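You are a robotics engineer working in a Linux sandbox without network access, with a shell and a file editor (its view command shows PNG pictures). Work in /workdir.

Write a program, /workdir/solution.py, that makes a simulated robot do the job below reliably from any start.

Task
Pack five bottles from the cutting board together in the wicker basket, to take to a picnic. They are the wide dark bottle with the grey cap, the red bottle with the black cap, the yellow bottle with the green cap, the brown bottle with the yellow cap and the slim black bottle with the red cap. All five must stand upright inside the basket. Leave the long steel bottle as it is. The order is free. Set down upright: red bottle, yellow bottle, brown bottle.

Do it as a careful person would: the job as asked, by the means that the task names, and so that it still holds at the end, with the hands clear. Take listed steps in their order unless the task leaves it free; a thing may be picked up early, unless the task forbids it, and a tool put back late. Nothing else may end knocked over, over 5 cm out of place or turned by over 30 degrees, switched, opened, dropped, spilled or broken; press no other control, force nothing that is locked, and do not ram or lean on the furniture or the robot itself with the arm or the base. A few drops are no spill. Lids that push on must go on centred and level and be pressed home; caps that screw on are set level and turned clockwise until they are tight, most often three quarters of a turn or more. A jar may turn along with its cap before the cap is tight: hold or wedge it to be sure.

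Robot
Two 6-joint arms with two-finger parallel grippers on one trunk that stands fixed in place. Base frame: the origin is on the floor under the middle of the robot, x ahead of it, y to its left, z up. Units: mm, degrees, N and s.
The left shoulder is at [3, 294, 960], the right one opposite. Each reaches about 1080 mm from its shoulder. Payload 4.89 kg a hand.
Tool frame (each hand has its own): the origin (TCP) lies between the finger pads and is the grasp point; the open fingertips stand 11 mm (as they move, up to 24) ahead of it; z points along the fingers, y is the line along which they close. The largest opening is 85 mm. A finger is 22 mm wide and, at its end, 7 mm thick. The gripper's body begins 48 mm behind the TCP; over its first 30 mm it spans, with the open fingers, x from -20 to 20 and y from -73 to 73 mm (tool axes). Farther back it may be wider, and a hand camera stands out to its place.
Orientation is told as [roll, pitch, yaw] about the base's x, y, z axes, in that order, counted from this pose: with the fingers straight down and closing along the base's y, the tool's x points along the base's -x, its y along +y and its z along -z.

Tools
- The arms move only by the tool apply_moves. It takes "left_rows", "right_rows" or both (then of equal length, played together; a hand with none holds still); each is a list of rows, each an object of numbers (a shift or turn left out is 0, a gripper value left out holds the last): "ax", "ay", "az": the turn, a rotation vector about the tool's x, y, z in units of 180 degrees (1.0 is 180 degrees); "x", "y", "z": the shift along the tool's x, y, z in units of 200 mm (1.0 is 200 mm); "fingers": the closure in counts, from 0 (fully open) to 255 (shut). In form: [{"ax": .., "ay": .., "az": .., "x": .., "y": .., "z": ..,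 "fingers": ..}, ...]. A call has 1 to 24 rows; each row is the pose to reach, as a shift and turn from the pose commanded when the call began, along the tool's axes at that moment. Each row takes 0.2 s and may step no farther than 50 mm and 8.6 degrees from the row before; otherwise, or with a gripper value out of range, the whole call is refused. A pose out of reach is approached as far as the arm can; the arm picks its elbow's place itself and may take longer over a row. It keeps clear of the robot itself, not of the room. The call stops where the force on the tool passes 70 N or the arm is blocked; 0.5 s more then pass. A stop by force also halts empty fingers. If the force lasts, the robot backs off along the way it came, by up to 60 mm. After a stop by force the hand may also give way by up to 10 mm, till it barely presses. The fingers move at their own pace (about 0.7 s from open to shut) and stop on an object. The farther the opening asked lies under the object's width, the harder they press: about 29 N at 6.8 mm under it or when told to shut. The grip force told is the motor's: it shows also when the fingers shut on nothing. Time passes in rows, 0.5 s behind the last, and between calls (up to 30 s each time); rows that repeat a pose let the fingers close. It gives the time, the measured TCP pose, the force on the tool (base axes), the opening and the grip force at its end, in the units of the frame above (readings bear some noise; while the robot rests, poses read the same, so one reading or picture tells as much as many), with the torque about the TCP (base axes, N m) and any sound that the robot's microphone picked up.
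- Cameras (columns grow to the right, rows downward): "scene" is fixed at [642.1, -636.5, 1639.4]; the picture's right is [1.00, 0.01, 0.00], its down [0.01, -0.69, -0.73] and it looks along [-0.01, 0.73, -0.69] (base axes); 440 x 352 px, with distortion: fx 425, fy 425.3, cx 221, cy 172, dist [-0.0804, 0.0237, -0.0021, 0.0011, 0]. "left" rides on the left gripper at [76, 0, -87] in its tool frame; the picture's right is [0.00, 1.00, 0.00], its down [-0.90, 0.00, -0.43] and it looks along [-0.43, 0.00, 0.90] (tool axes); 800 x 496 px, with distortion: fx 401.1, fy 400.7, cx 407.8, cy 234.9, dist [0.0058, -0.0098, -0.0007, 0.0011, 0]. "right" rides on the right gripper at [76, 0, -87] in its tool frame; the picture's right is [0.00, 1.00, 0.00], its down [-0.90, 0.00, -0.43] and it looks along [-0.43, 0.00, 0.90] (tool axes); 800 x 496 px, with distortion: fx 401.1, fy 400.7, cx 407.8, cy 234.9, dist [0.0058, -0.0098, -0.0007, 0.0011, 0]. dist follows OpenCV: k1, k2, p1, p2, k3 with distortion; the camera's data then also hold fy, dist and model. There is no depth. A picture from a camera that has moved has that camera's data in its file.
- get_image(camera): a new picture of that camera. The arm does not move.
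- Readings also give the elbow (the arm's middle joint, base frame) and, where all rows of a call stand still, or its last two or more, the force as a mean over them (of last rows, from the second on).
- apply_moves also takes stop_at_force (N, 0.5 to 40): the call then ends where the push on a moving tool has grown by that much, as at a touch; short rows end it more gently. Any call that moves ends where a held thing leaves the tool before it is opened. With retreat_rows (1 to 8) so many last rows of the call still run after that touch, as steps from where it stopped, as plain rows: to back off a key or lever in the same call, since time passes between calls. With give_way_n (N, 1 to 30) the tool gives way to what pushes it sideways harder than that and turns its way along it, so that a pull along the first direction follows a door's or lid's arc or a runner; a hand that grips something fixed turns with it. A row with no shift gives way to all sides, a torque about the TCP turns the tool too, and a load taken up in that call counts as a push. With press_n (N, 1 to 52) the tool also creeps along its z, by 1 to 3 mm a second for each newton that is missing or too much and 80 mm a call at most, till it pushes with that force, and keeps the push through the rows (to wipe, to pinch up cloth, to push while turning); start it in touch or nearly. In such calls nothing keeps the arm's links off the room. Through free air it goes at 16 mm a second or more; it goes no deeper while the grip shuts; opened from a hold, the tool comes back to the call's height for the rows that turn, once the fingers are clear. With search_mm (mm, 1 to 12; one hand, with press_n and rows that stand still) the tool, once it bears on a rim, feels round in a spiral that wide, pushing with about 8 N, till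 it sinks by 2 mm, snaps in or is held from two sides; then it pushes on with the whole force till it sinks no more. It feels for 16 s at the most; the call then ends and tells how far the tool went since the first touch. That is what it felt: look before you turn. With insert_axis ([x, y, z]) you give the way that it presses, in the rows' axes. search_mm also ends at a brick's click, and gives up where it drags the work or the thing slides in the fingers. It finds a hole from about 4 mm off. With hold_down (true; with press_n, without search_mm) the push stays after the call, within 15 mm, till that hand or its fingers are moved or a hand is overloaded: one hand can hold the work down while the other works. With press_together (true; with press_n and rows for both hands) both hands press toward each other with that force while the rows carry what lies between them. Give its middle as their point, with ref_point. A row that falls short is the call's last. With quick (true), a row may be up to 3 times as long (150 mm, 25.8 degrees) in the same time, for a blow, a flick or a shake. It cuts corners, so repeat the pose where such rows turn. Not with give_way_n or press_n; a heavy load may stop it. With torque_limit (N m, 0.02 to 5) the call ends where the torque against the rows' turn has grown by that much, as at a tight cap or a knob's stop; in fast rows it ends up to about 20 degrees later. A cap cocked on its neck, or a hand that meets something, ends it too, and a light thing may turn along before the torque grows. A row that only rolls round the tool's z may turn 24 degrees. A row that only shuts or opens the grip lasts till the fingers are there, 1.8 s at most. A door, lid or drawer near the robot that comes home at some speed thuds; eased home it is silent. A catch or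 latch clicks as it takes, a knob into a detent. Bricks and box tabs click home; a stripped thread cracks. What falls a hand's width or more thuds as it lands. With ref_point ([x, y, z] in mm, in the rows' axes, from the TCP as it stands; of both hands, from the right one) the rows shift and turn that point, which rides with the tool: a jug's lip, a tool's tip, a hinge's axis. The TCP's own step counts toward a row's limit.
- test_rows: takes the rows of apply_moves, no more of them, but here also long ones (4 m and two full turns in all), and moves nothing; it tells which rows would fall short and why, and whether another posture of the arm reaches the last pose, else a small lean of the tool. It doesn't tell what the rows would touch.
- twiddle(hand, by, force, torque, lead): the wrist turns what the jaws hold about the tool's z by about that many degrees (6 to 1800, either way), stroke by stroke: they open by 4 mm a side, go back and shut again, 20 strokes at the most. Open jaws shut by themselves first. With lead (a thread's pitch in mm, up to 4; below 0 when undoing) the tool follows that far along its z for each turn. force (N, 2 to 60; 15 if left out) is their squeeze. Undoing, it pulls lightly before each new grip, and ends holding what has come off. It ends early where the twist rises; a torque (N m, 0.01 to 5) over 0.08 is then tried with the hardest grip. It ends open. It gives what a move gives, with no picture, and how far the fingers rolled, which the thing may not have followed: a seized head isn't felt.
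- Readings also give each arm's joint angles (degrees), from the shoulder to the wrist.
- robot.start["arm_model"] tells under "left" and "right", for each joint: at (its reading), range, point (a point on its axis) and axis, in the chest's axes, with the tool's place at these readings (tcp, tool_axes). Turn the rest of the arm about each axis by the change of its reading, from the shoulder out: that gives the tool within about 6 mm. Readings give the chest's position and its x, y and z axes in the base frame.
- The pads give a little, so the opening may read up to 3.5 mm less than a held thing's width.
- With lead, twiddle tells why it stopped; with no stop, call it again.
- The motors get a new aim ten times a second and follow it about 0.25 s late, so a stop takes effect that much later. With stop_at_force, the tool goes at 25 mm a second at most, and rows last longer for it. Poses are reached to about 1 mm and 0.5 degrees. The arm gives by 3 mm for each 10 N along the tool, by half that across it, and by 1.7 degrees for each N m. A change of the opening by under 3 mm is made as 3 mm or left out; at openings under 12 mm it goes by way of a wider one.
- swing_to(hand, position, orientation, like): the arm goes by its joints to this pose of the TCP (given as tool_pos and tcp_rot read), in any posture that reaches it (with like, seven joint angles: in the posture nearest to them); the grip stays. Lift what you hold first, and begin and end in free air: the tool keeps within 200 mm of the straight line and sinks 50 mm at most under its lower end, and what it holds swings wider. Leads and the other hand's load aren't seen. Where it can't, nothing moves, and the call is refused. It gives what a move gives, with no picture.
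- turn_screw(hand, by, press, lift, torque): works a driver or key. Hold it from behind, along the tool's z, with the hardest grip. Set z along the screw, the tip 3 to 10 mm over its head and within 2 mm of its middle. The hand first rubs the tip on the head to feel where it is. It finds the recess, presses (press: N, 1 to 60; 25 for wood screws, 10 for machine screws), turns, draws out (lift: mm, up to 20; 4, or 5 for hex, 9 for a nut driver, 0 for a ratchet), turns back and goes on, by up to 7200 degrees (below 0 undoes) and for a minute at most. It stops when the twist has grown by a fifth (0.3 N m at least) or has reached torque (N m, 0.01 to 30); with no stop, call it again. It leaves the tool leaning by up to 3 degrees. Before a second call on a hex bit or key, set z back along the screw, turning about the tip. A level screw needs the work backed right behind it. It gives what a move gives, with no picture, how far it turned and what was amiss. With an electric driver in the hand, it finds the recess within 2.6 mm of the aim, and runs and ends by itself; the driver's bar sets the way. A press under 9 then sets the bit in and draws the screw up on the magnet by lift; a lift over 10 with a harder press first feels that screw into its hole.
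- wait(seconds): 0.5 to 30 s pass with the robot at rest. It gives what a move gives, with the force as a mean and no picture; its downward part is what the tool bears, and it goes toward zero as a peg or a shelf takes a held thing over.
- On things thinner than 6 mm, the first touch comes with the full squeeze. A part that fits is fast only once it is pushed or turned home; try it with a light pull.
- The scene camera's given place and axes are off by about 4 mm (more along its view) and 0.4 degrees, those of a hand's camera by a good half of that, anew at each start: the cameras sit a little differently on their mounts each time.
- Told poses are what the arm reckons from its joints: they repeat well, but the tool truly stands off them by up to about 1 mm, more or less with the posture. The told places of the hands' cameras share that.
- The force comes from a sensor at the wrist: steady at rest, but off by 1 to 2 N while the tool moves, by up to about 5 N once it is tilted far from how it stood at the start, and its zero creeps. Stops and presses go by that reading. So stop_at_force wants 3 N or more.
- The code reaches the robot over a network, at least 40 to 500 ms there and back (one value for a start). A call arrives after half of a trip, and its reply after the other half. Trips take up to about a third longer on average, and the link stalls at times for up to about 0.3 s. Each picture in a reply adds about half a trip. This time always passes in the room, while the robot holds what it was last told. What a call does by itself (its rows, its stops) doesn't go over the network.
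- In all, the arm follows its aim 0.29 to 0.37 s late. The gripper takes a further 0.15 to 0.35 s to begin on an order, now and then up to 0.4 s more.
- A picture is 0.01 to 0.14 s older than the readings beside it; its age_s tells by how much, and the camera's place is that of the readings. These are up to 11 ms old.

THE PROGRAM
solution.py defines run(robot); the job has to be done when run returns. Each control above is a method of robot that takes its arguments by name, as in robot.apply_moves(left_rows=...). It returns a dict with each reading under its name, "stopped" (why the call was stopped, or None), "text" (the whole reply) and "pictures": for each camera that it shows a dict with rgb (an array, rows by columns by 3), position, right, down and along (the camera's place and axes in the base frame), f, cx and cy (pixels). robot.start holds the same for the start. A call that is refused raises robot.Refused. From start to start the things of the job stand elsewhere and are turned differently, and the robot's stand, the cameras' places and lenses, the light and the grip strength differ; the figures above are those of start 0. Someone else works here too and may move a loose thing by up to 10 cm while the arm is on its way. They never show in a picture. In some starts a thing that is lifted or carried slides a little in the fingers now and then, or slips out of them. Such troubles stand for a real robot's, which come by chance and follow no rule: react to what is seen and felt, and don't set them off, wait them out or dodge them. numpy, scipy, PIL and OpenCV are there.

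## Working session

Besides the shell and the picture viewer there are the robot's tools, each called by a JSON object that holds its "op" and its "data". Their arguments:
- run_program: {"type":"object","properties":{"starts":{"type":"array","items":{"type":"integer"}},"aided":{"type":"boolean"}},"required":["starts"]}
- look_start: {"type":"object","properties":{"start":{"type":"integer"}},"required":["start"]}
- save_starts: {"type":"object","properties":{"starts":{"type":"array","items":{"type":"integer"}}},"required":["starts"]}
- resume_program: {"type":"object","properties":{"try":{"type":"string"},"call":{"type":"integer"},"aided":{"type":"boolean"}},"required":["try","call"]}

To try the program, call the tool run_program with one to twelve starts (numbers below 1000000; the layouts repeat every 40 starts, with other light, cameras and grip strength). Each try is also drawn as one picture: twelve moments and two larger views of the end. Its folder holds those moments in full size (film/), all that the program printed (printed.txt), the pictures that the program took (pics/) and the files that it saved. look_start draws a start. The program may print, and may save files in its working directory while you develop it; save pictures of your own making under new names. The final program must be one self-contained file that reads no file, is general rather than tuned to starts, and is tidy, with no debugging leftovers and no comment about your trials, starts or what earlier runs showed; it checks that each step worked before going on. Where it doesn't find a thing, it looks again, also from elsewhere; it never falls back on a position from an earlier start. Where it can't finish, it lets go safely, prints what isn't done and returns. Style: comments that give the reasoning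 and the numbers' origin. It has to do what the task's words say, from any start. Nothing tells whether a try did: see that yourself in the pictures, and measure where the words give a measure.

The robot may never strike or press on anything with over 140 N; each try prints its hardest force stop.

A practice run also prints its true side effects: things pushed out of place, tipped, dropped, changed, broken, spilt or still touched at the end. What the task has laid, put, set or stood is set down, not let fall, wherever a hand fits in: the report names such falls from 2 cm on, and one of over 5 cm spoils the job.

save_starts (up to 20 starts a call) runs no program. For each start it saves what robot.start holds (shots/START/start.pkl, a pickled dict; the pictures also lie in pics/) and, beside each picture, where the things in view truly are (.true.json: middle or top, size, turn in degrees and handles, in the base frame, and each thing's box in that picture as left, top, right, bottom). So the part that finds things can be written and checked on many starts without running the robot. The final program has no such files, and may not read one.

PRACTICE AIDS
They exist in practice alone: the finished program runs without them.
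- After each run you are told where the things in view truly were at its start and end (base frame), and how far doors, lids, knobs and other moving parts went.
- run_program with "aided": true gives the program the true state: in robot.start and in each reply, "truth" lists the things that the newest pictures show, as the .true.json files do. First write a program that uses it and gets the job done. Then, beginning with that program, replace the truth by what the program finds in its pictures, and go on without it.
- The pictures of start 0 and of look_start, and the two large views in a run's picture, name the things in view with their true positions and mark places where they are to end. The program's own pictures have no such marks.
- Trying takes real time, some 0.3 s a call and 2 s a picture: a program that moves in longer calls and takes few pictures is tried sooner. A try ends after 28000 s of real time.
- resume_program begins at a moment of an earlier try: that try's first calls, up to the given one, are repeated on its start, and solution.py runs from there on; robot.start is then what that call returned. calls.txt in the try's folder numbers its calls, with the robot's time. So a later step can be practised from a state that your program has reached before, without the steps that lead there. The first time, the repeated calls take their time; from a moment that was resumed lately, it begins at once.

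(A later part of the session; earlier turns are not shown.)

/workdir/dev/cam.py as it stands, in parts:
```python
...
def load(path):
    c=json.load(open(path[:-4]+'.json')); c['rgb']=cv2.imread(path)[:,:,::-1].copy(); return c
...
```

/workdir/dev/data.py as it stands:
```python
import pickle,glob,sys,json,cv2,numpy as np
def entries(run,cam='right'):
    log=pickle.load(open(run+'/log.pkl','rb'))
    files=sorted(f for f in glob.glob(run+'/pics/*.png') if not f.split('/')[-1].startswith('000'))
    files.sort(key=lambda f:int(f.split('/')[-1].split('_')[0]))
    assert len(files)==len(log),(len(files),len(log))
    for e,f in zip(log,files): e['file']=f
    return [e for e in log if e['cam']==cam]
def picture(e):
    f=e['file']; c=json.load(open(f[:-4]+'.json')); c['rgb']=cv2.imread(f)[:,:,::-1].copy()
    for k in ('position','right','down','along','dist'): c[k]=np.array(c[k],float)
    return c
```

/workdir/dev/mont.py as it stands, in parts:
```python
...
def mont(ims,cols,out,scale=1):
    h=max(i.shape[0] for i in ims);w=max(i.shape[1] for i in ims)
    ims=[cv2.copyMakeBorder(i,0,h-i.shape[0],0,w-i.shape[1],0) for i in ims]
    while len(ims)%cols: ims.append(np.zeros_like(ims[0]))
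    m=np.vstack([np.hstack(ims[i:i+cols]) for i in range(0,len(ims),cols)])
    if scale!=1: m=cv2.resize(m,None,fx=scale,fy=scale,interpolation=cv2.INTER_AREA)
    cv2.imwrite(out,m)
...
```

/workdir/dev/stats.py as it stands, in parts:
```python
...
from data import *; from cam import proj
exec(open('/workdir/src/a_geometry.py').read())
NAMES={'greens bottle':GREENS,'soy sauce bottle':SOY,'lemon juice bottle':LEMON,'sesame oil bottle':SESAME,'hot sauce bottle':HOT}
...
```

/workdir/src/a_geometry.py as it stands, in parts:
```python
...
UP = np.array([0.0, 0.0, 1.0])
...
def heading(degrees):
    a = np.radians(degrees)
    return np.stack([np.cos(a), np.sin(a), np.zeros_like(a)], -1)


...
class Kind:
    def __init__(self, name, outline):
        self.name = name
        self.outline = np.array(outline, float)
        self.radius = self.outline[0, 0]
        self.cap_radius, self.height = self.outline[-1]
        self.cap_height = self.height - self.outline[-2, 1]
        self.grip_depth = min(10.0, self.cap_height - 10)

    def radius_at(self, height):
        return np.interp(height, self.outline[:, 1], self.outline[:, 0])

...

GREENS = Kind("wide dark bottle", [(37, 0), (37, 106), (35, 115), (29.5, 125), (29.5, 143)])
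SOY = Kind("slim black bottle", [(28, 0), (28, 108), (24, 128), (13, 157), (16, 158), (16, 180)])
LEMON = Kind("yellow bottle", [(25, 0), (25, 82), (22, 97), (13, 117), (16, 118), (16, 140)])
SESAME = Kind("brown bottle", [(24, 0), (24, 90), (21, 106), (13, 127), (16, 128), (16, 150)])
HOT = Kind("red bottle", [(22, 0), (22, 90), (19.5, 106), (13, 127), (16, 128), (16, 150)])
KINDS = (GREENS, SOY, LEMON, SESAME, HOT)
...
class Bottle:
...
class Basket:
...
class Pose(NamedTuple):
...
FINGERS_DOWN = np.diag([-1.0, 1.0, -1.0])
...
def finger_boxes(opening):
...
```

View /workdir/dev/o.png

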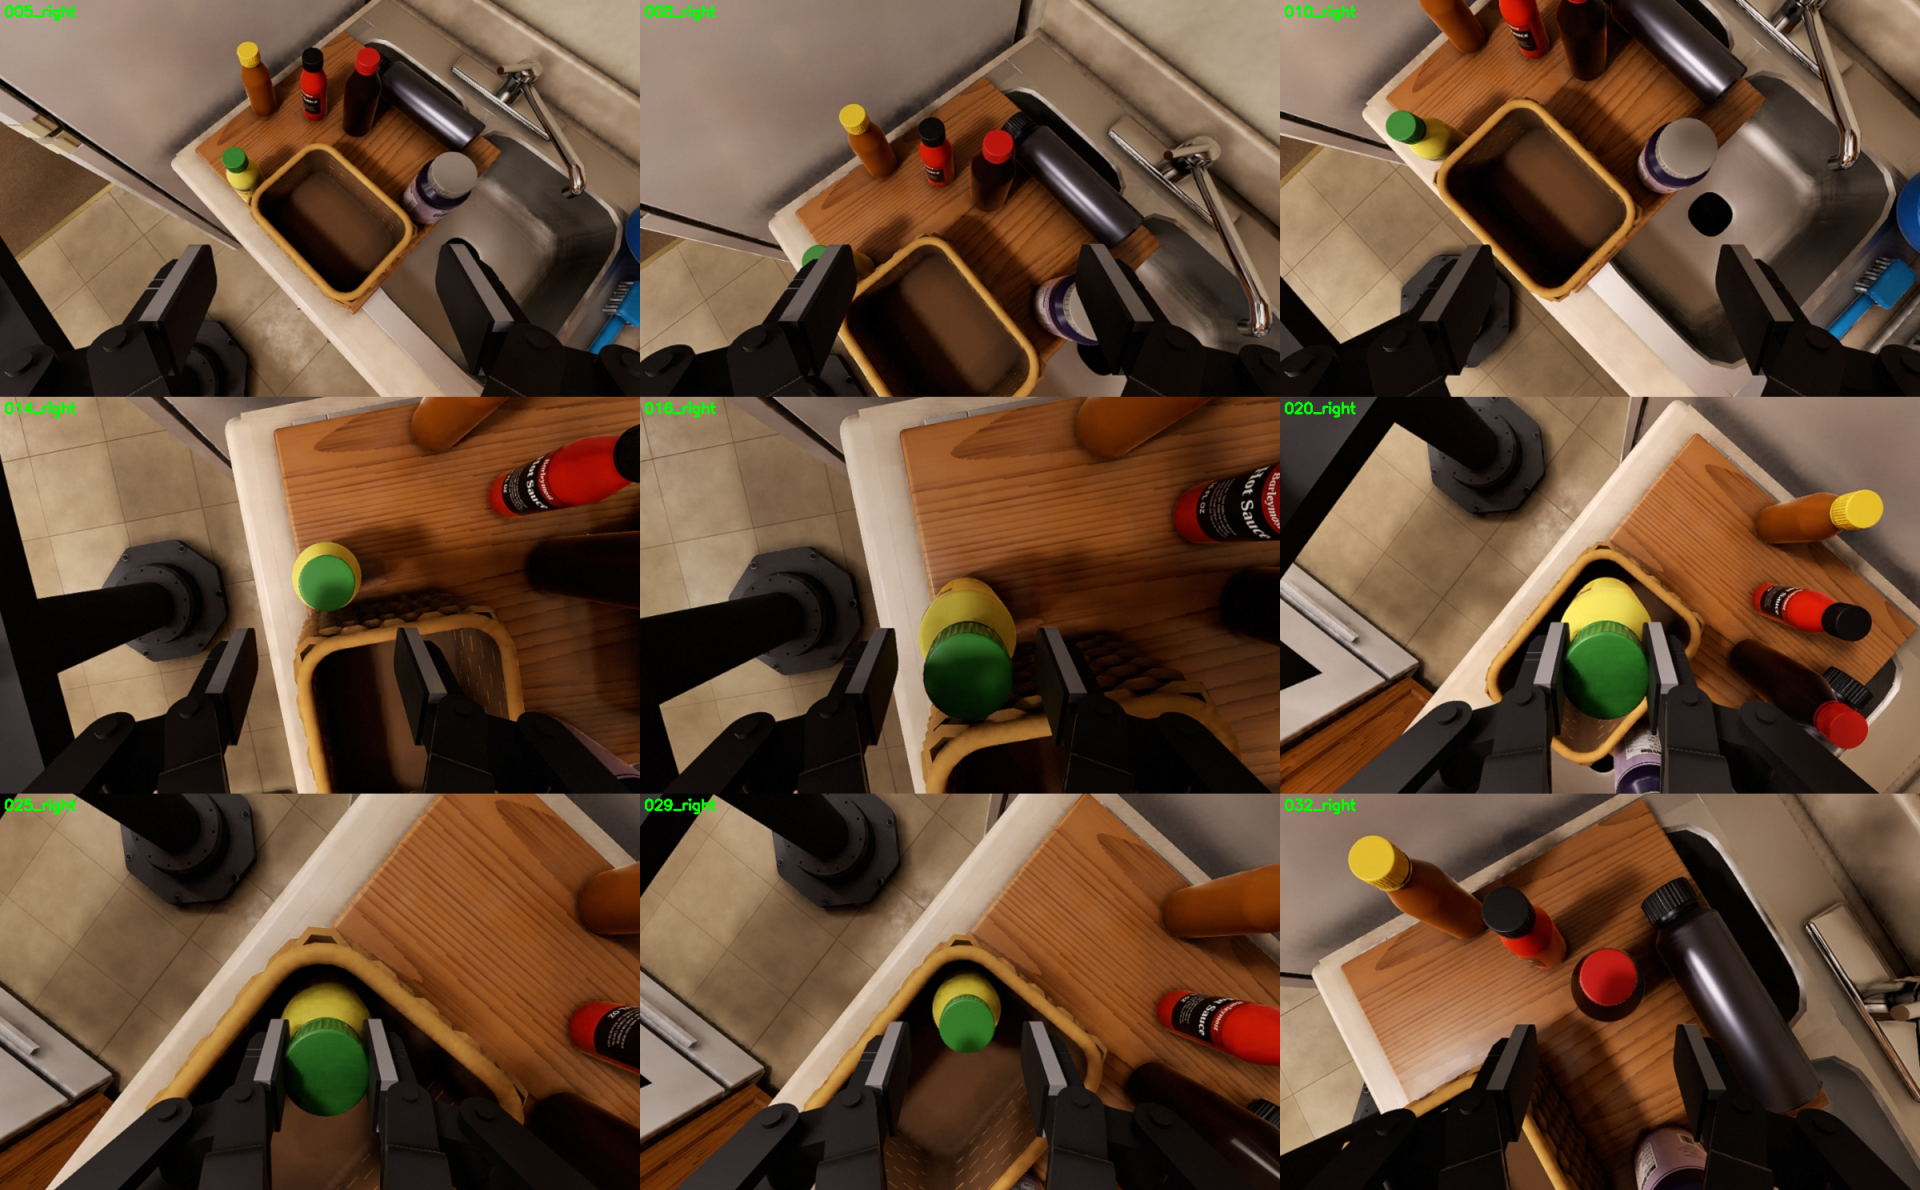

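```bash
cd /workdir && python - <<'E'
import sys; sys.path.insert(0,'dev')
from data import *; from mont import mont
ims=[]
for i in range(1,13):
    e=entries(f'runs/004_start{i}')[0]; im=cv2.imread(e['file'])[:420,130:720].copy(); cv2.putText(im,str(i),(5,20),0,0.7,(0,255,0),2); ims.append(im)
mont(ims,3,'dev/o.png',1)
E
```

```text
(no output)
```

View /workdir/dev/o.png

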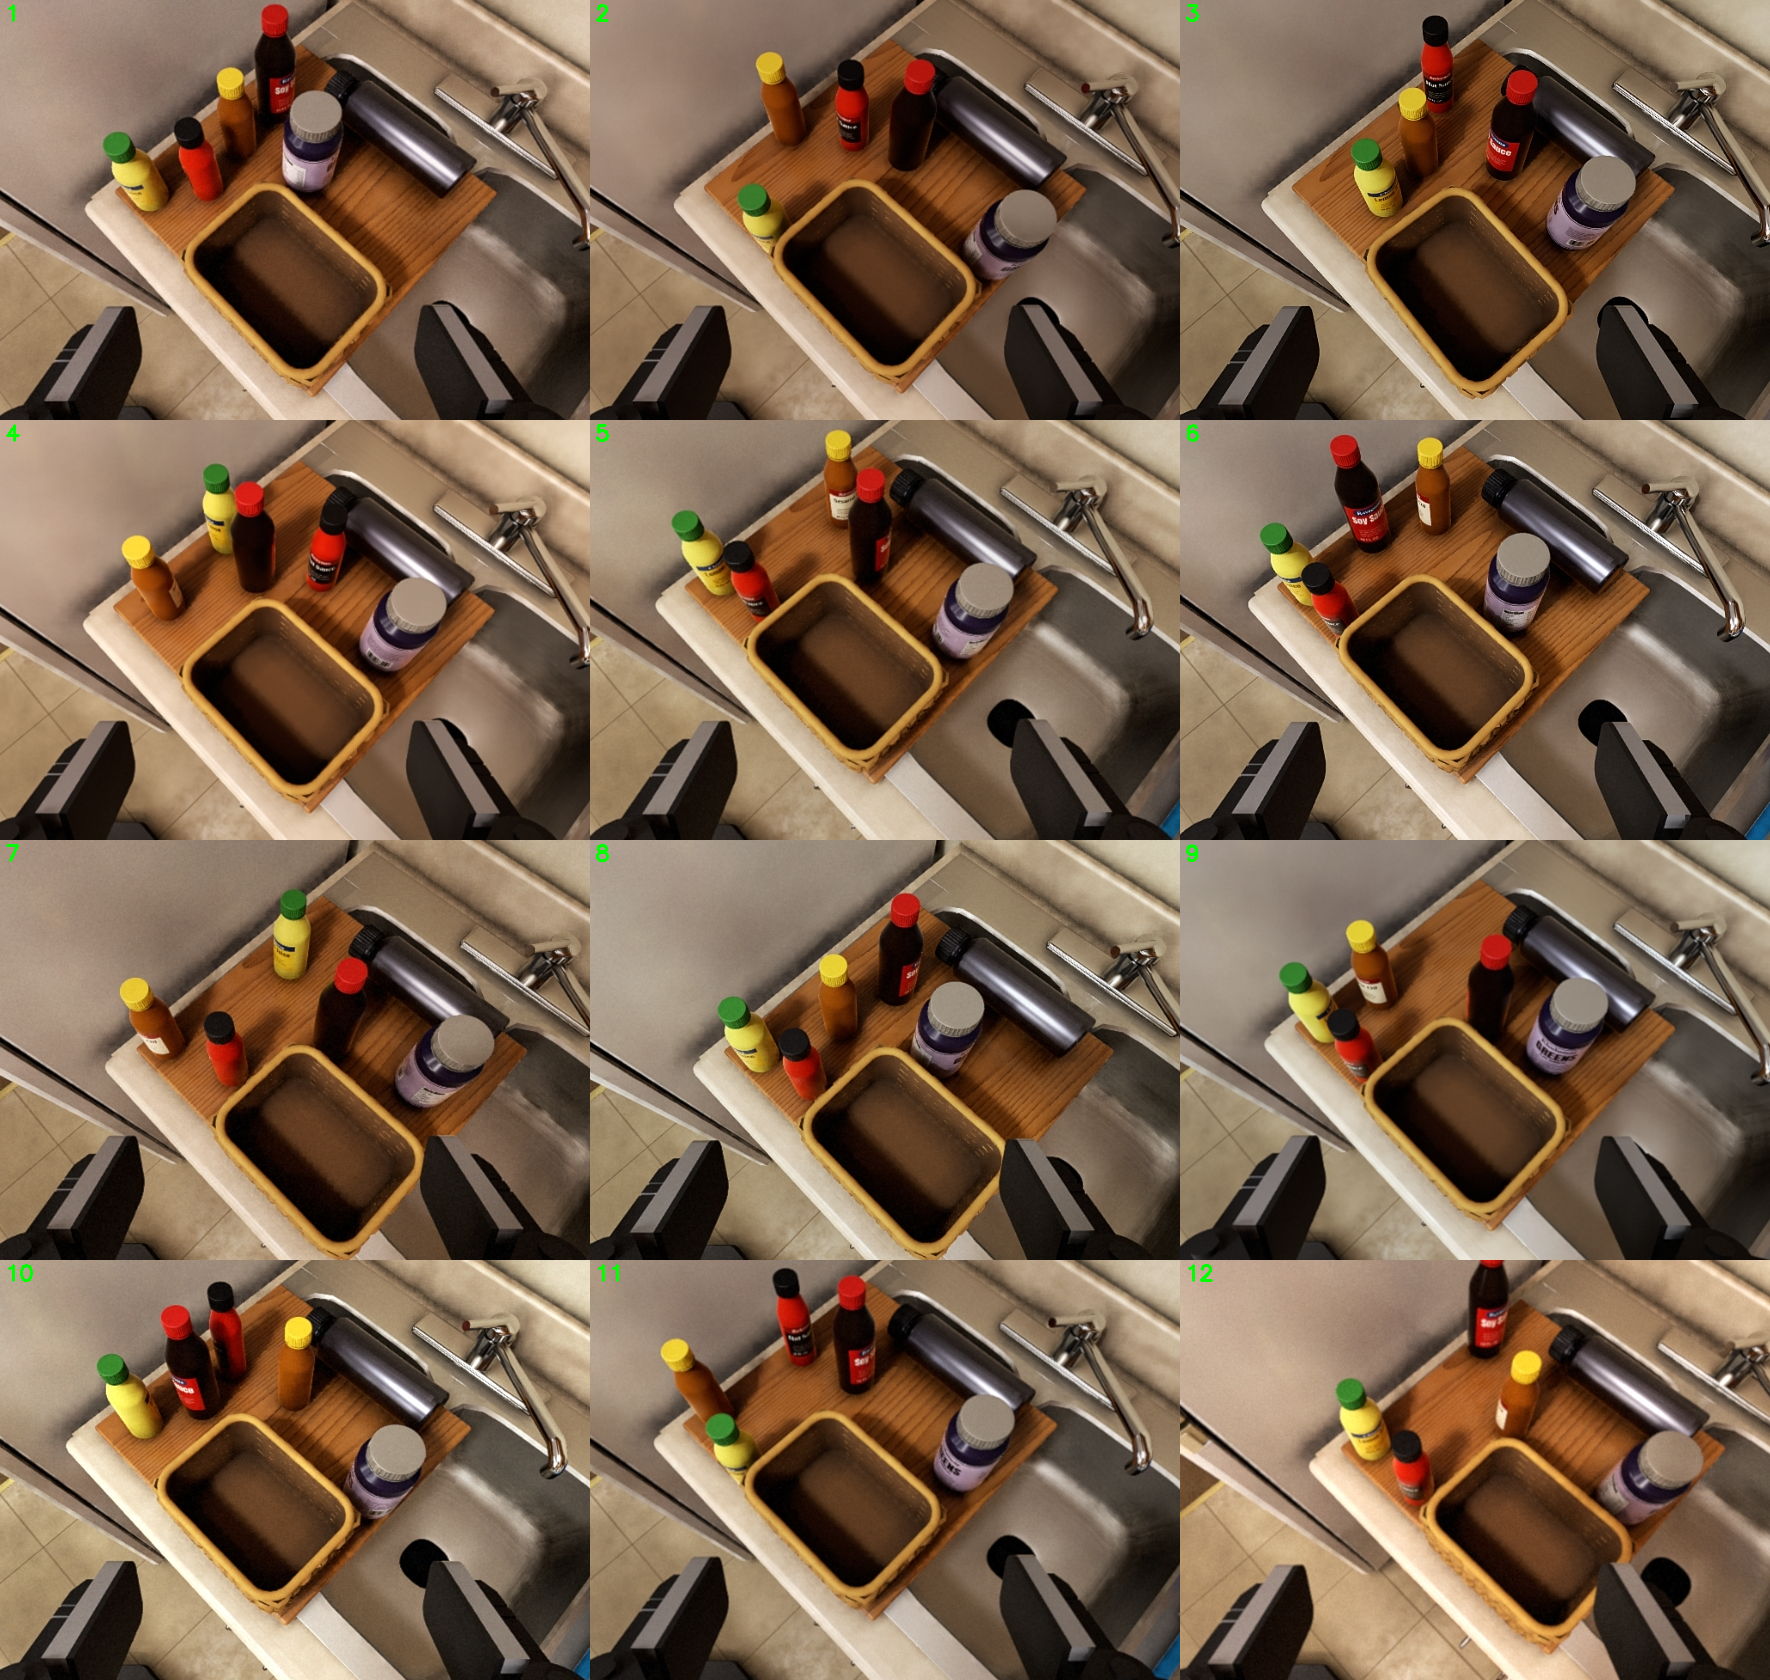

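```bash
cd /workdir && cat > dev/conf.py <<'E'
import pickle,numpy as np,cv2
S=pickle.load(open('/workdir/dev/S.pkl','rb'))
COLOURS = {
    "green": ((80, 150), (0.35, 1), (0.06, 1)),
    "yellow": ((41, 66), (0.5, 1), (0.15, 1)),
    "red": ((-12, 9), (0.65, 1), (0.1, 1)),
    "brown": ((14, 31), (0.9, 1), (0.12, 1)),
    "black": ((-180, 180), (0, 1), (0, 0.14)),
    "dull": ((-180, 180), (0, 0.45), (0, 0.45)),
    "grey": ((-180, 180), (0, 0.42), (0.2, 1)),
    "violet": ((-140, -8), (0.15, 1), (0.04, 1)),
    "wood": ((14, 32), (0.6, 1), (0.1, 1)),
    "wicker": ((31, 42), (0.52, 0.88), (0.25, 1)),
}
def colour_share(hsv,name):
    low,high=np.array(COLOURS[name]).T
    soft=np.array([5,0.1,0.4*max(low[2],high[2]%1)+1e-3])
    return np.clip(1+np.minimum(hsv-low,high-hsv)/soft,0,1).prod(-1)
print(' '*17,' '.join(f'{c:>6s}' for c in COLOURS))
for n in sorted(S):
    px=np.vstack(S[n]); hsv=cv2.cvtColor(px[None].astype(np.float32)/255,cv2.COLOR_RGB2HSV)[0]; hsv[:,0]=(hsv[:,0]+180)%360-180
    print(f'{n:17s}',' '.join(f'{colour_share(hsv,c).mean():6.2f}' for c in COLOURS))
E
python dev/conf.py; python - <<'E'
import json,glob
zs=set()
for f in sorted(glob.glob('/workdir/shots/*/pics/*scene*.true.json')):
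    t=json.load(open(f)); t=t if isinstance(t,list) else t.get('things')
    zs|={(x['name'],tuple(x.get('foot_top_z',())),tuple(sorted(x['size']))) for x in t if 'bottle' in x['name'] or 'basket' in x['name']}
for z in sorted(zs): print(z)
E
```

```text
                   green yellow    red  brown  black   dull   grey violet   wood wicker
bg                  0.00   0.00   0.00   0.01   0.09   0.37   0.86   0.00   0.02   0.02
board               0.00   0.00   0.00   0.20   0.02   0.00   0.01   0.00   0.97   0.07
finger              0.00   0.00   0.01   0.03   0.66   0.51   0.25   0.01   0.11   0.03
greens body         0.00   0.00   0.01   0.01   0.11   0.54   0.78   0.46   0.09   0.00
greens capside      0.00   0.00   0.00   0.01   0.16   0.71   0.81   0.01   0.03   0.00
greens shoulder     0.00   0.00   0.01   0.02   0.69   0.45   0.26   0.73   0.05   0.00
greens top          0.00   0.00   0.00   0.01   0.02   0.39   0.93   0.00   0.03   0.00
hot body            0.00   0.00   0.63   0.15   0.16   0.05   0.05   0.00   0.25   0.00
hot capside         0.00   0.00   0.04   0.02   0.90   0.17   0.06   0.00   0.12   0.00
hot shoulder        0.00   0.00   0.93   0.03   0.10   0.01   0.01   0.01   0.04   0.00
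hot top             0.00   0.00   0.00   0.00   0.69   0.90   0.32   0.04   0.01   0.00
inside              0.00   0.01   0.04   0.09   0.67   0.12   0.04   0.00   0.42   0.04
lemon body          0.00   0.54   0.00   0.22   0.03   0.03   0.03   0.00   0.28   0.43
lemon capside       0.59   0.16   0.00   0.00   0.41   0.04   0.04   0.00   0.01   0.01
lemon shoulder      0.00   0.73   0.00   0.13   0.10   0.01   0.02   0.00   0.17   0.27
lemon top           0.97   0.00   0.00   0.00   0.10   0.02   0.08   0.00   0.00   0.00
rim                 0.00   0.08   0.00   0.11   0.01   0.01   0.04   0.00   0.60   0.80
sesame body         0.00   0.00   0.09   0.66   0.04   0.01   0.12   0.00   0.77   0.04
sesame capside      0.00   0.64   0.00   0.15   0.01   0.00   0.00   0.00   0.20   0.37
sesame shoulder     0.00   0.01   0.05   0.86   0.06   0.01   0.01   0.00   0.91   0.03
sesame top          0.00   0.83   0.00   0.02   0.01   0.01   0.01   0.00   0.05   0.15
soy body            0.00   0.00   0.30   0.15   0.68   0.05   0.04   0.02   0.19   0.00
soy capside         0.00   0.00   0.81   0.04   0.12   0.02   0.03   0.00   0.05   0.01
soy shoulder        0.00   0.01   0.14   0.13   0.89   0.04   0.03   0.00   0.26   0.00
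soy top             0.01   0.00   0.84   0.03   0.05   0.01   0.05   0.00   0.08   0.01
steel               0.00   0.00   0.02   0.16   0.36   0.37   0.39   0.07   0.35   0.01
wall                0.00   0.00   0.02   0.39   0.54   0.03   0.06   0.00   0.74   0.10
('dish soap spray bottle', (914.0, 1199.0), (92.0, 96.0, 285.0))
('greens bottle', (933.0, 1077.0), (74.0, 74.0, 143.0))
('greens bottle', (934.0, 1077.0), (74.0, 74.0, 143.0))
('greens bottle cap', (1064.0, 1080.0), (16.0, 59.0, 59.0))
('hot sauce bottle', (933.0, 1084.0), (44.0, 44.0, 150.0))
('hot sauce bottle', (934.0, 1084.0), (44.0, 44.0, 150.0))
('lemon juice bottle', (933.0, 1074.0), (50.0, 50.0, 140.0))
('lemon juice bottle', (934.0, 1074.0), (50.0, 50.0, 140.0))
('sesame oil bottle', (933.0, 1084.0), (48.0, 48.0, 150.0))
('sesame oil bottle', (934.0, 1084.0), (48.0, 48.0, 150.0))
('soy sauce bottle', (933.0, 1114.0), (56.0, 56.0, 180.0))
('soy sauce bottle', (934.0, 1114.0), (56.0, 56.0, 180.0))
('woven basket', (), (136.0, 186.0))
('woven basket', (934.0, 1034.0), (100.0, 146.0, 196.0))
```

```bash
cd /workdir && python - <<'E'
import json,glob
n=0
for f in sorted(glob.glob('/workdir/shots/*/pics/*.true.json')):
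    t=json.load(open(f)); t=t if isinstance(t,list) else t.get('things')
    for x in t:
        if x['name'] in('greens bottle cap','woven basket') and '/3/' in f or x['name']=='greens bottle cap' and n<4: print(f,x); n+=1
import sys; sys.path.insert(0,'dev')
from data import *
e=entries('runs/004_start2')[3]
for t in e['truth']: print(t)
E
tail -5 runs/004_start2/printed.txt; ls runs/004_start2
```

```text
/workdir/shots/1/pics/000_left.true.json {'name': 'greens bottle cap', 'centre': [835.0, 11.0, 1072.0], 'size': [59.0, 59.0, 16.0], 'yaw': 33.0, 'tilt': 0, 'foot_top_z': [1064.0, 1080.0]}
/workdir/shots/1/pics/000_right.true.json {'name': 'greens bottle cap', 'centre': [835.0, 11.0, 1072.0], 'size': [59.0, 59.0, 16.0], 'yaw': 33.0, 'tilt': 0, 'foot_top_z': [1064.0, 1080.0]}
/workdir/shots/1/pics/000_scene.true.json {'name': 'greens bottle cap', 'centre': [835.0, 11.0, 1072.0], 'size': [59.0, 59.0, 16.0], 'yaw': 33.0, 'tilt': 0, 'foot_top_z': [1064.0, 1080.0], 'box': [311, 161, 344, 186]}
/workdir/shots/13/pics/000_left.true.json {'name': 'greens bottle cap', 'centre': [841.0, -70.0, 1072.0], 'size': [59.0, 59.0, 16.0], 'yaw': 113.0, 'tilt': 0, 'foot_top_z': [1064.0, 1080.0]}
/workdir/shots/3/pics/000_left.true.json {'name': 'woven basket', 'top': [673.0, -102.0, 939.0], 'size': [186.0, 136.0], 'yaw': -95.0}
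/workdir/shots/3/pics/000_right.true.json {'name': 'woven basket', 'top': [673.0, -102.0, 939.0], 'size': [186.0, 136.0], 'yaw': -95.0}
/workdir/shots/3/pics/000_scene.true.json {'name': 'woven basket', 'top': [673.0, -102.0, 939.0], 'size': [186.0, 136.0], 'yaw': -95.0}
{'name': 'greens bottle', 'centre': [826.0, -171.0, 1005.0], 'size': [74.0, 74.0, 143.0], 'yaw': -10.0, 'tilt': 0, 'foot_top_z': [934.0, 1077.0]}
{'name': 'woven basket', 'top': [680.0, -90.0, 939.0], 'size': [186.0, 136.0], 'yaw': -90.0}
{'name': 'hot sauce bottle', 'centre': [824.0, 92.0, 1009.0], 'size': [44.0, 44.0, 150.0], 'yaw': -91.0, 'tilt': 0, 'foot_top_z': [934.0, 1084.0]}
{'name': 'lemon juice bottle', 'centre': [637.0, 52.0, 1004.0], 'size': [50.0, 50.0, 140.0], 'yaw': -96.0, 'tilt': 0, 'foot_top_z': [934.0, 1074.0]}
{'name': 'sesame oil bottle', 'centre': [763.0, 168.0, 1009.0], 'size': [48.0, 48.0, 150.0], 'yaw': 167.0, 'tilt': 0, 'foot_top_z': [934.0, 1084.0]}
{'name': 'soy sauce bottle', 'centre': [859.0, 17.0, 1024.0], 'size': [56.0, 56.0, 180.0], 'yaw': 102.0, 'tilt': 0, 'foot_top_z': [933.0, 1114.0]}
{'name': 'woven basket', 'centre': [680.0, -90.0, 984.0], 'size': [196.0, 146.0, 100.0], 'yaw': -90.0, 'tilt': 0, 'foot_top_z': [934.0, 1034.0]}
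{'name': 'cutting board', 'centre': [810.0, -8.0, 926.0], 'size': [405.0, 400.0, 16.0], 'yaw': -90.0, 'tilt': 0, 'foot_top_z': [917.0, 934.0]}
{'name': 'greens bottle cap', 'centre': [826.0, -171.0, 1072.0], 'size': [59.0, 59.0, 16.0], 'yaw': -10.0, 'tilt': 0, 'foot_top_z': [1064.0, 1080.0]}
{'name': 'steel bottle cap', 'centre': [959.0, 64.0, 967.0], 'size': [52.0, 52.0, 25.0], 'yaw': 1.0, 'tilt': 90, 'foot_top_z': [935.0, 999.0]}
{'name': 'steel bottle', 'centre': [959.0, -44.0, 967.0], 'size': [70.0, 70.0, 233.0], 'yaw': 1.0, 'tilt': 90, 'foot_top_z': [924.0, 1010.0]}
{'name': 'freezer door', 'centre': [475.0, 544.0, 1319.0], 'handles': [[449.0, 702.0, 1107.0]], 'moves': 'turns', 'axis': [0.0, 0.0, 1.0], 'pivot': [475.0, 264.0, 0.0], 'now': 0.0, 'shut_open': [0.0, 115.0]}
    [78] apply_moves t=161.3 p=[641.9, -153.8, 1087.1] o=[0.2, 30.0, -129.9] w=46.5 g=0.0 F=[-0.4, 0.2, 0.9] T=[-0.08, -0.02, -0.04]  
      truth sesame oil bottle [646.0, -151.0, 1014.0] 0 167.0 [939.0, 1089.0] {}
    [79] apply_moves t=162.8 p=[641.4, -154.0, 1156.7] o=[0.2, 30.0, -129.9] w=46.5 g=0.1 F=[-0.1, 0.6, -0.5] T=[-0.04, -0.05, -0.05]  
   wanted [ 644.38182423 -150.11817577] got [ 646. -151. 1089.] 0
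    [81] apply_moves t=165.3 p=[674.0, -178.5, 1279.9] o=[0.2, 29.9, -134.8] w=85.1 g=0.1 F=[-0.4, 1.0, -0.5] T=[-0.09, -0.08, -0.09]  
calls.txt
film
film.png
log.pkl
pics
printed.txt
solution.py
```

```bash
cd /workdir && python - <<'E'
import re
s=open('src/a_geometry.py').read()
s=s.replace('''    def __init__(self, name, outline):
        self.name = name
''','''    def __init__(self, name, body_colour, cap_colour, outline):
        self.name, self.body_colour, self.cap_colour = name, body_colour, cap_colour
''')
s=s.replace('Kind("wide dark bottle", [(37, 0), (37, 106), (35, 115), (29.5, 125), (29.5, 143)])','Kind("wide dark bottle", "violet", "grey", [(37, 0), (37, 106), (35, 115), (28, 126), (29.5, 130), (29.5, 146)])')
s=s.replace('"slim black bottle", ','"slim black bottle", "black", "red", ').replace('"yellow bottle", ','"yellow bottle", "yellow", "green", ').replace('"brown bottle", ','"brown bottle", "brown", "yellow", ').replace('"red bottle", ','"red bottle", "red", "black", ')
open('src/a_geometry.py','w').write(s)
E
cat > src/b_vision.py <<'E'


COLOURS = {
    "green": [((80, 150), (0.35, 1), (0.06, 1))],
    "yellow": [((38, 66), (0.5, 1), (0.15, 1))],
    "red": [((-12, 9), (0.65, 1), (0.1, 1))],
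    "brown": [((14, 31), (0.9, 1), (0.12, 1))],
    "black": [((-180, 180), (0, 1), (0, 0.14)), ((-180, 180), (0, 0.45), (0, 0.4))],
    "grey": [((-180, 180), (0, 0.42), (0.2, 1))],
    "violet": [((-140, -8), (0.15, 1), (0.04, 1))],
    "wood": [((14, 32), (0.6, 1), (0.1, 1))],
    "wicker": [((31, 42), (0.52, 0.88), (0.25, 1))],
}


def ramp(value, zero, one):
    return np.clip((value - zero) / (one - zero), 0, 1)


def mean(values, weights, least=1e-6):
    return (values * weights).sum(-1) / np.maximum(weights.sum(-1), least)


class View:
    def __init__(self, picture, pose, opening):
        self.position = np.array(picture["position"], float)
        lens = np.array([[picture["f"], 0, picture["cx"]], [0, picture["fy"], picture["cy"]], [0, 0, 1.0]])
        self.matrix = lens @ np.array([picture["right"], picture["down"], picture["along"]])
        rgb = cv2.undistort(np.asarray(picture["rgb"], np.float32) / 255, lens, np.array(picture["dist"], float))
        rgb = cv2.GaussianBlur(rgb, (0, 0), 0.8)
        self.tones = np.log(rgb + 0.06)
        self.hsv = cv2.cvtColor(rgb, cv2.COLOR_RGB2HSV)
        self.hsv[..., 0] = (self.hsv[..., 0] + 180) % 360 - 180
        self.maps = {}
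        self.clear = np.zeros(rgb.shape[:2], np.float32)
        self.clear[4:-4, 4:-4] = 1
        for x, y, z in finger_boxes(opening)[:3]:
            for side in (1, -1):
                corners = np.array(list(itertools.product(x, y, np.maximum(z, -50)))) * [1, side, 1]
                self.hide(pose.p + corners @ pose.R.T)

    def pixels(self, points):
        seen = (points - self.position) @ self.matrix.T
        return np.clip(seen[..., :2] / np.maximum(seen[..., 2:], 1), -3000, 3000).astype(np.float32)

    def hide(self, points):
        cv2.fillConvexPoly(self.clear, cv2.convexHull(self.pixels(points)).astype(np.int32), 0)

    def colour(self, name):
        if name not in self.maps:
            shares = []
            for ranges in COLOURS[name]:
                low, high = np.array(ranges, np.float32).T
                soft = np.array([5, 0.1, 0.4 * max(low[2], high[2] % 1)], np.float32)
                shares.append(np.clip(1 + np.minimum(self.hsv - low, high - self.hsv) / soft, 0, 1).prod(-1))
            self.maps[name] = np.max(shares, 0)
        return self.maps[name]

    def read(self, image, points):
        pixels = self.pixels(points)
        values = cv2.remap(image, pixels.reshape(-1, *pixels.shape[-2:]), None, cv2.INTER_LINEAR)
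        return values.reshape(*points.shape[:-1], *image.shape[2:])

    def contrast(self, points, across):
        step = np.linalg.norm(self.read(self.tones, points + across) - self.read(self.tones, points - across), axis=-1)
        return step / (step + 0.35)


def plane(middle, half, step, z):
    x, y = np.meshgrid(*(m + np.arange(-half, half + step / 2, step) for m in middle[:2]), indexing="ij")
    return np.stack([x, y, np.full_like(x, z)], -1)


def cap_match(view, kind, tops, probe):
    """tops (N,3) -> score, seen share"""
    spokes = heading(np.arange(0.0, 360, 10))
    near = (view.position - tops) @ spokes.T > kind.cap_radius
    outline = tops[:, None] + kind.cap_radius * spokes - kind.cap_height * near[..., None] * UP
    seen = view.read(view.clear, outline + 1.5 * spokes)
    inside = view.read(view.colour(kind.cap_colour), outline - 2.5 * spokes)
    edge = view.contrast(outline, probe * spokes)
    return mean(edge * (0.4 + 0.6 * inside), seen), seen.mean(-1)
E
cat > dev/common.py <<'E'
import sys; sys.path.insert(0,'/workdir/dev')
from data import *; from mont import mont
for f in ('a_geometry','b_vision'): exec(open(f'/workdir/src/{f}.py').read())
NAMES={'greens bottle':GREENS,'soy sauce bottle':SOY,'lemon juice bottle':LEMON,'sesame oil bottle':SESAME,'hot sauce bottle':HOT}
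RUNS=['/workdir/runs/003_start0']+[f'/workdir/runs/004_start{i}' for i in range(1,13)]
def pose_of(e): return Pose(np.array(e['p']),Rotation.from_euler('xyz',e['o'],degrees=True).as_matrix()@FINGERS_DOWN)
def view_of(e):
    c=picture(e); v=View(c,pose_of(e),min(e['w'],85.)); v.rgb=c['rgb']; return v
def true_bottles(e):
    out={}
    for t in e['truth']:
        if t['name'] in NAMES and 'centre' in t:
            k=NAMES[t['name']]; out[k]=(Bottle(k,np.array(t['centre'])+UP*(k.height-(143 if k is GREENS else k.height)/2),UP),t['tilt'])
    return out
def true_basket(e):
    t=e['known']['woven basket']; return Basket(np.array(t['centre'][:2]),t['yaw']%180)
def true_board(e): return np.array(e['known']['freezer door']['centre'][:2])+[335,-552]
def draw(v,im,pts,col=(0,255,255),r=1):
    for p in v.pixels(np.reshape(pts,(-1,3))): cv2.circle(im,(int(round(p[0]*16)),int(round(p[1]*16))),r*16,col,-1,cv2.LINE_AA,4)
E
cat > dev/t1.py <<'E'
from common import *
ims=[]
for run,i in [(2,0),(2,3),(2,4),(2,5),(2,7),(4,9),(4,10),(4,14),(4,15)]:
    e=entries(RUNS[run])[i]; v=view_of(e); im=v.rgb[:,:,::-1].copy(); im[v.clear==0]=im[v.clear==0]//2+[80,0,0]
    for k,(b,t) in true_bottles(e).items():
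        hs=np.r_[k.outline[:,1]][1:]; draw(v,im,b.foot+hs[:,None,None]*UP+k.radius_at(hs)[:,None,None]*b.spokes(24))
    ims.append(im)
mont(ims,3,'/workdir/dev/o.png',0.8)
E
python dev/t1.py
```

```text
(no output)
```

View /workdir/dev/o.png

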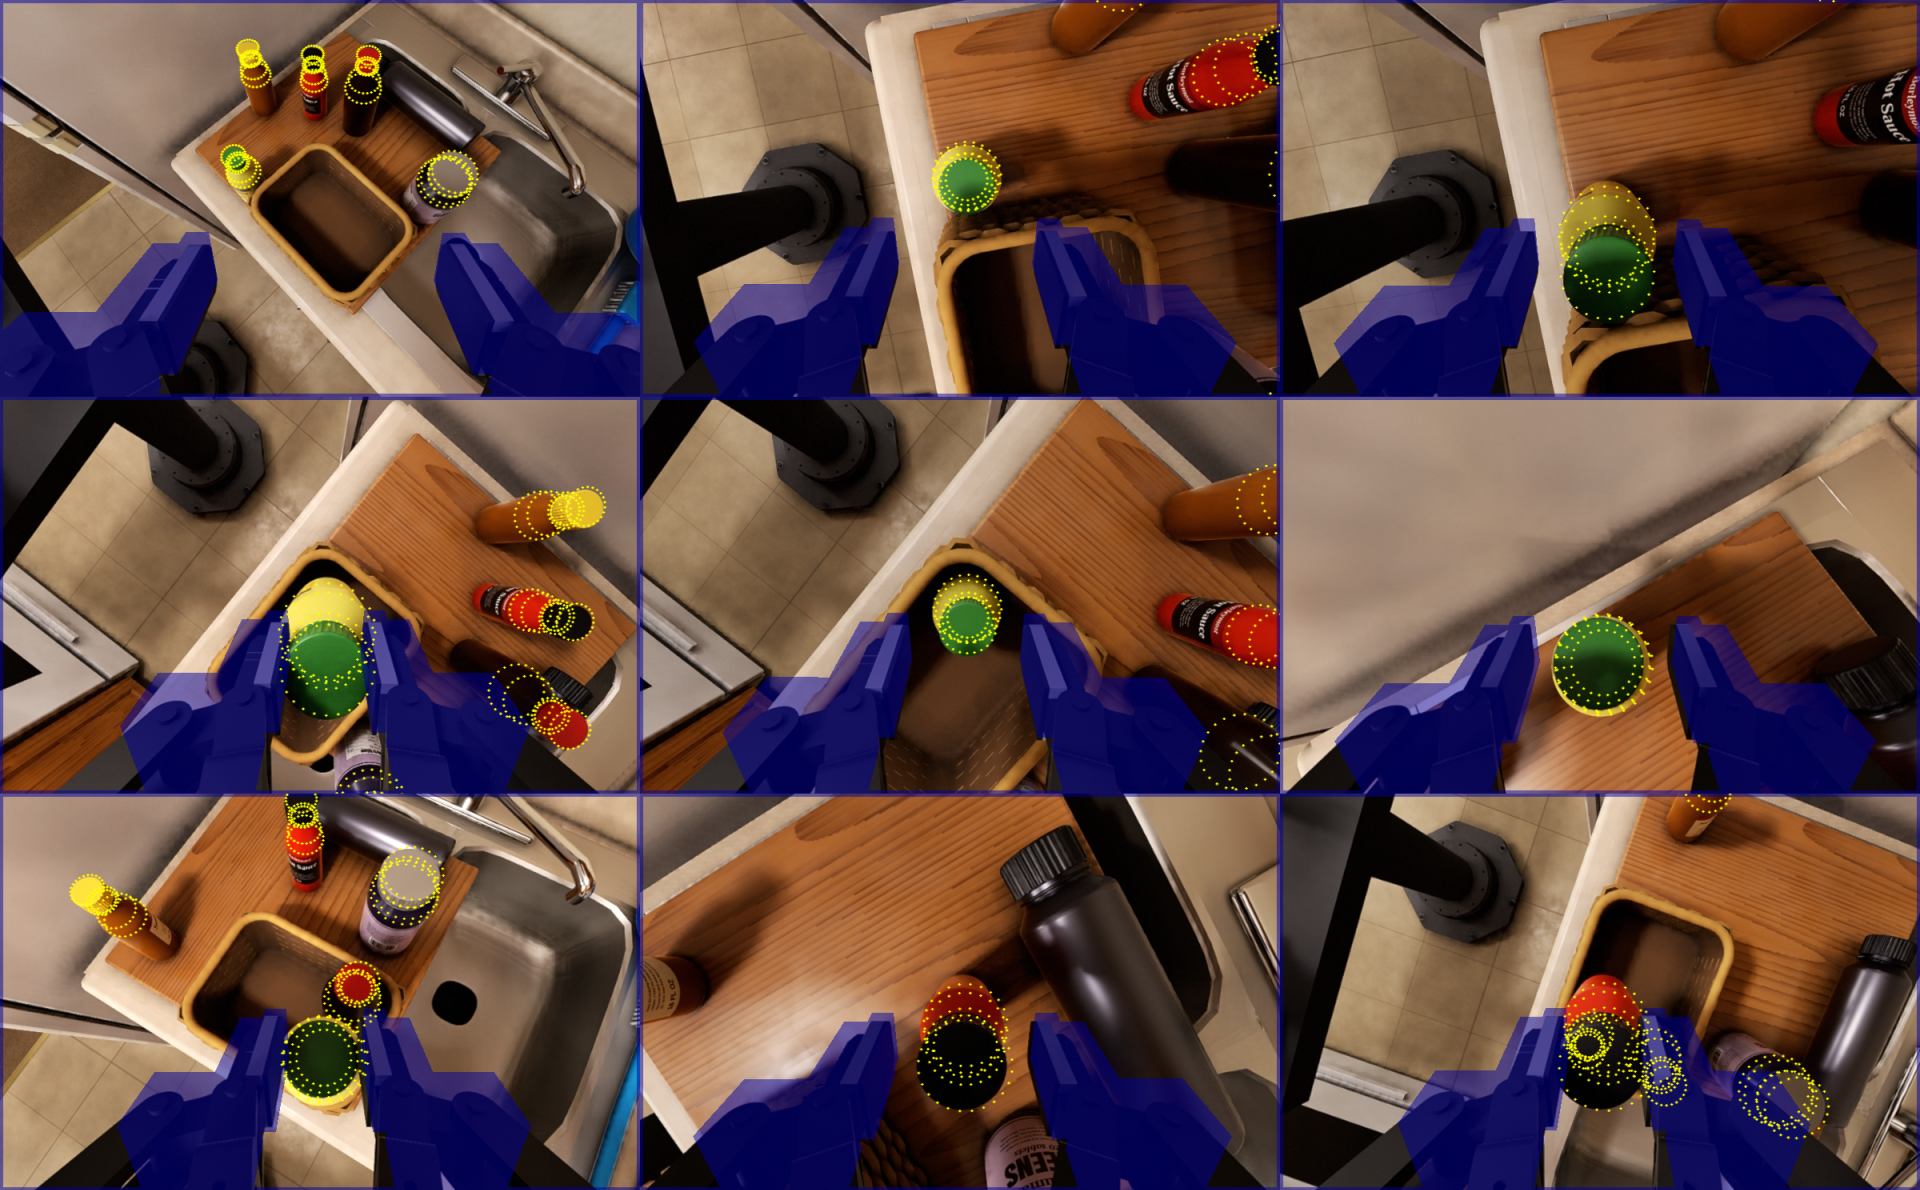

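```bash
cd /workdir && cat > dev/t2.py <<'E'
from common import *
from scipy.optimize import minimize
import copy
res={}
for run in RUNS:
    for e in entries(run)[3:]:
        tb=true_bottles(e); pose=pose_of(e); v=None
        for k,(b,t) in tb.items():
            d=np.linalg.norm(b.top-pose.p)
            if t>1 or d>100 or e['w']<2*k.cap_radius+10: continue
            v=v or view_of(e)
            def f(x):
                kk=copy.copy(k); kk.cap_radius=x[2]; kk.cap_height=x[3]
                return -cap_match(v,kk,(b.top+[x[0],x[1],0])[None],0.5)[0][0]
            g=plane([0,0],4,.5,0).reshape(-1,3); s=cap_match(v,k,b.top+g,1.0)[0]; x0=np.r_[g[s.argmax()][:2],k.cap_radius,k.cap_height]
            r=minimize(f,x0,method='Nelder-Mead',options=dict(initial_simplex=np.vstack([x0,x0+np.diag([.7,.7,-.6,-3])]),xatol=.05,fatol=1e-3))
            off=np.r_[r.x[:2],0]@pose.R
            ang=np.degrees(np.arctan2(np.linalg.norm((v.position-b.top)[:2]),(v.position-b.top)[2]))
            res.setdefault(k.name,[]).append([*r.x,-r.fun,ang,off[1],RUNS.index(run),d])
np.set_printoptions(precision=2,suppress=True,linewidth=150)
for n,r in res.items():
    r=np.array(r); print(n,len(r),'radius',np.percentile(r[:,2],[10,50,90]),'caph',np.percentile(r[r[:,5]>20,3],[10,50,90]),'score',np.percentile(r[:,4],[0,10,50]))
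A=np.vstack(list(res.values()))
for i in range(13): a=A[A[:,7]==i]; print(i,'lateral',np.percentile(a[:,6],[10,50,90]),'xy err',np.percentile(np.hypot(a[:,0],a[:,1]),[50,100]))
E
time python dev/t2.py
```

```text
wide dark bottle 38 radius [28.98 29.48 30.26] caph [14.   15.9  19.41] score [0.54 0.64 0.77]
yellow bottle 62 radius [15.26 15.56 15.97] caph [16.73 18.22 20.98] score [0.27 0.59 0.69]
brown bottle 48 radius [15.43 15.86 16.32] caph [17.41 20.06 22.28] score [0.25 0.52 0.68]
red bottle 85 radius [15.12 15.51 16.13] caph [17.78 20.51 22.66] score [0.   0.45 0.68]
slim black bottle 55 radius [15.17 15.85 16.18] caph [17.4  19.1  21.72] score [0.   0.68 0.73]
0 lateral [-1.15 -0.41  0.4 ] xy err [1.44 3.42]
1 lateral [-1.34 -0.3   0.71] xy err [2.53 5.66]
2 lateral [-1.35  0.15  0.66] xy err [2.31 4.25]
3 lateral [-1.2  -0.54 -0.23] xy err [2.18 6.07]
4 lateral [-2.54 -1.87 -1.1 ] xy err [2.06 6.29]
5 lateral [0.95 1.54 2.21] xy err [1.91 5.66]
6 lateral [0.31 1.02 1.78] xy err [1.78 5.1 ]
7 lateral [0.13 1.36 1.58] xy err [1.95 5.66]
8 lateral [-2.3  -1.29 -0.83] xy err [1.93 5.66]
9 lateral [-0.44  0.74  1.23] xy err [1.78 5.66]
10 lateral [0.68 1.37 1.78] xy err [1.52 3.57]
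11 lateral [-1.28 -0.72 -0.26] xy err [1.35 1.92]
12 lateral [-2.12 -1.48 -1.12] xy err [2.26 5.66]
real	0m15.058s
user	0m13.516s
sys	0m2.313s
```

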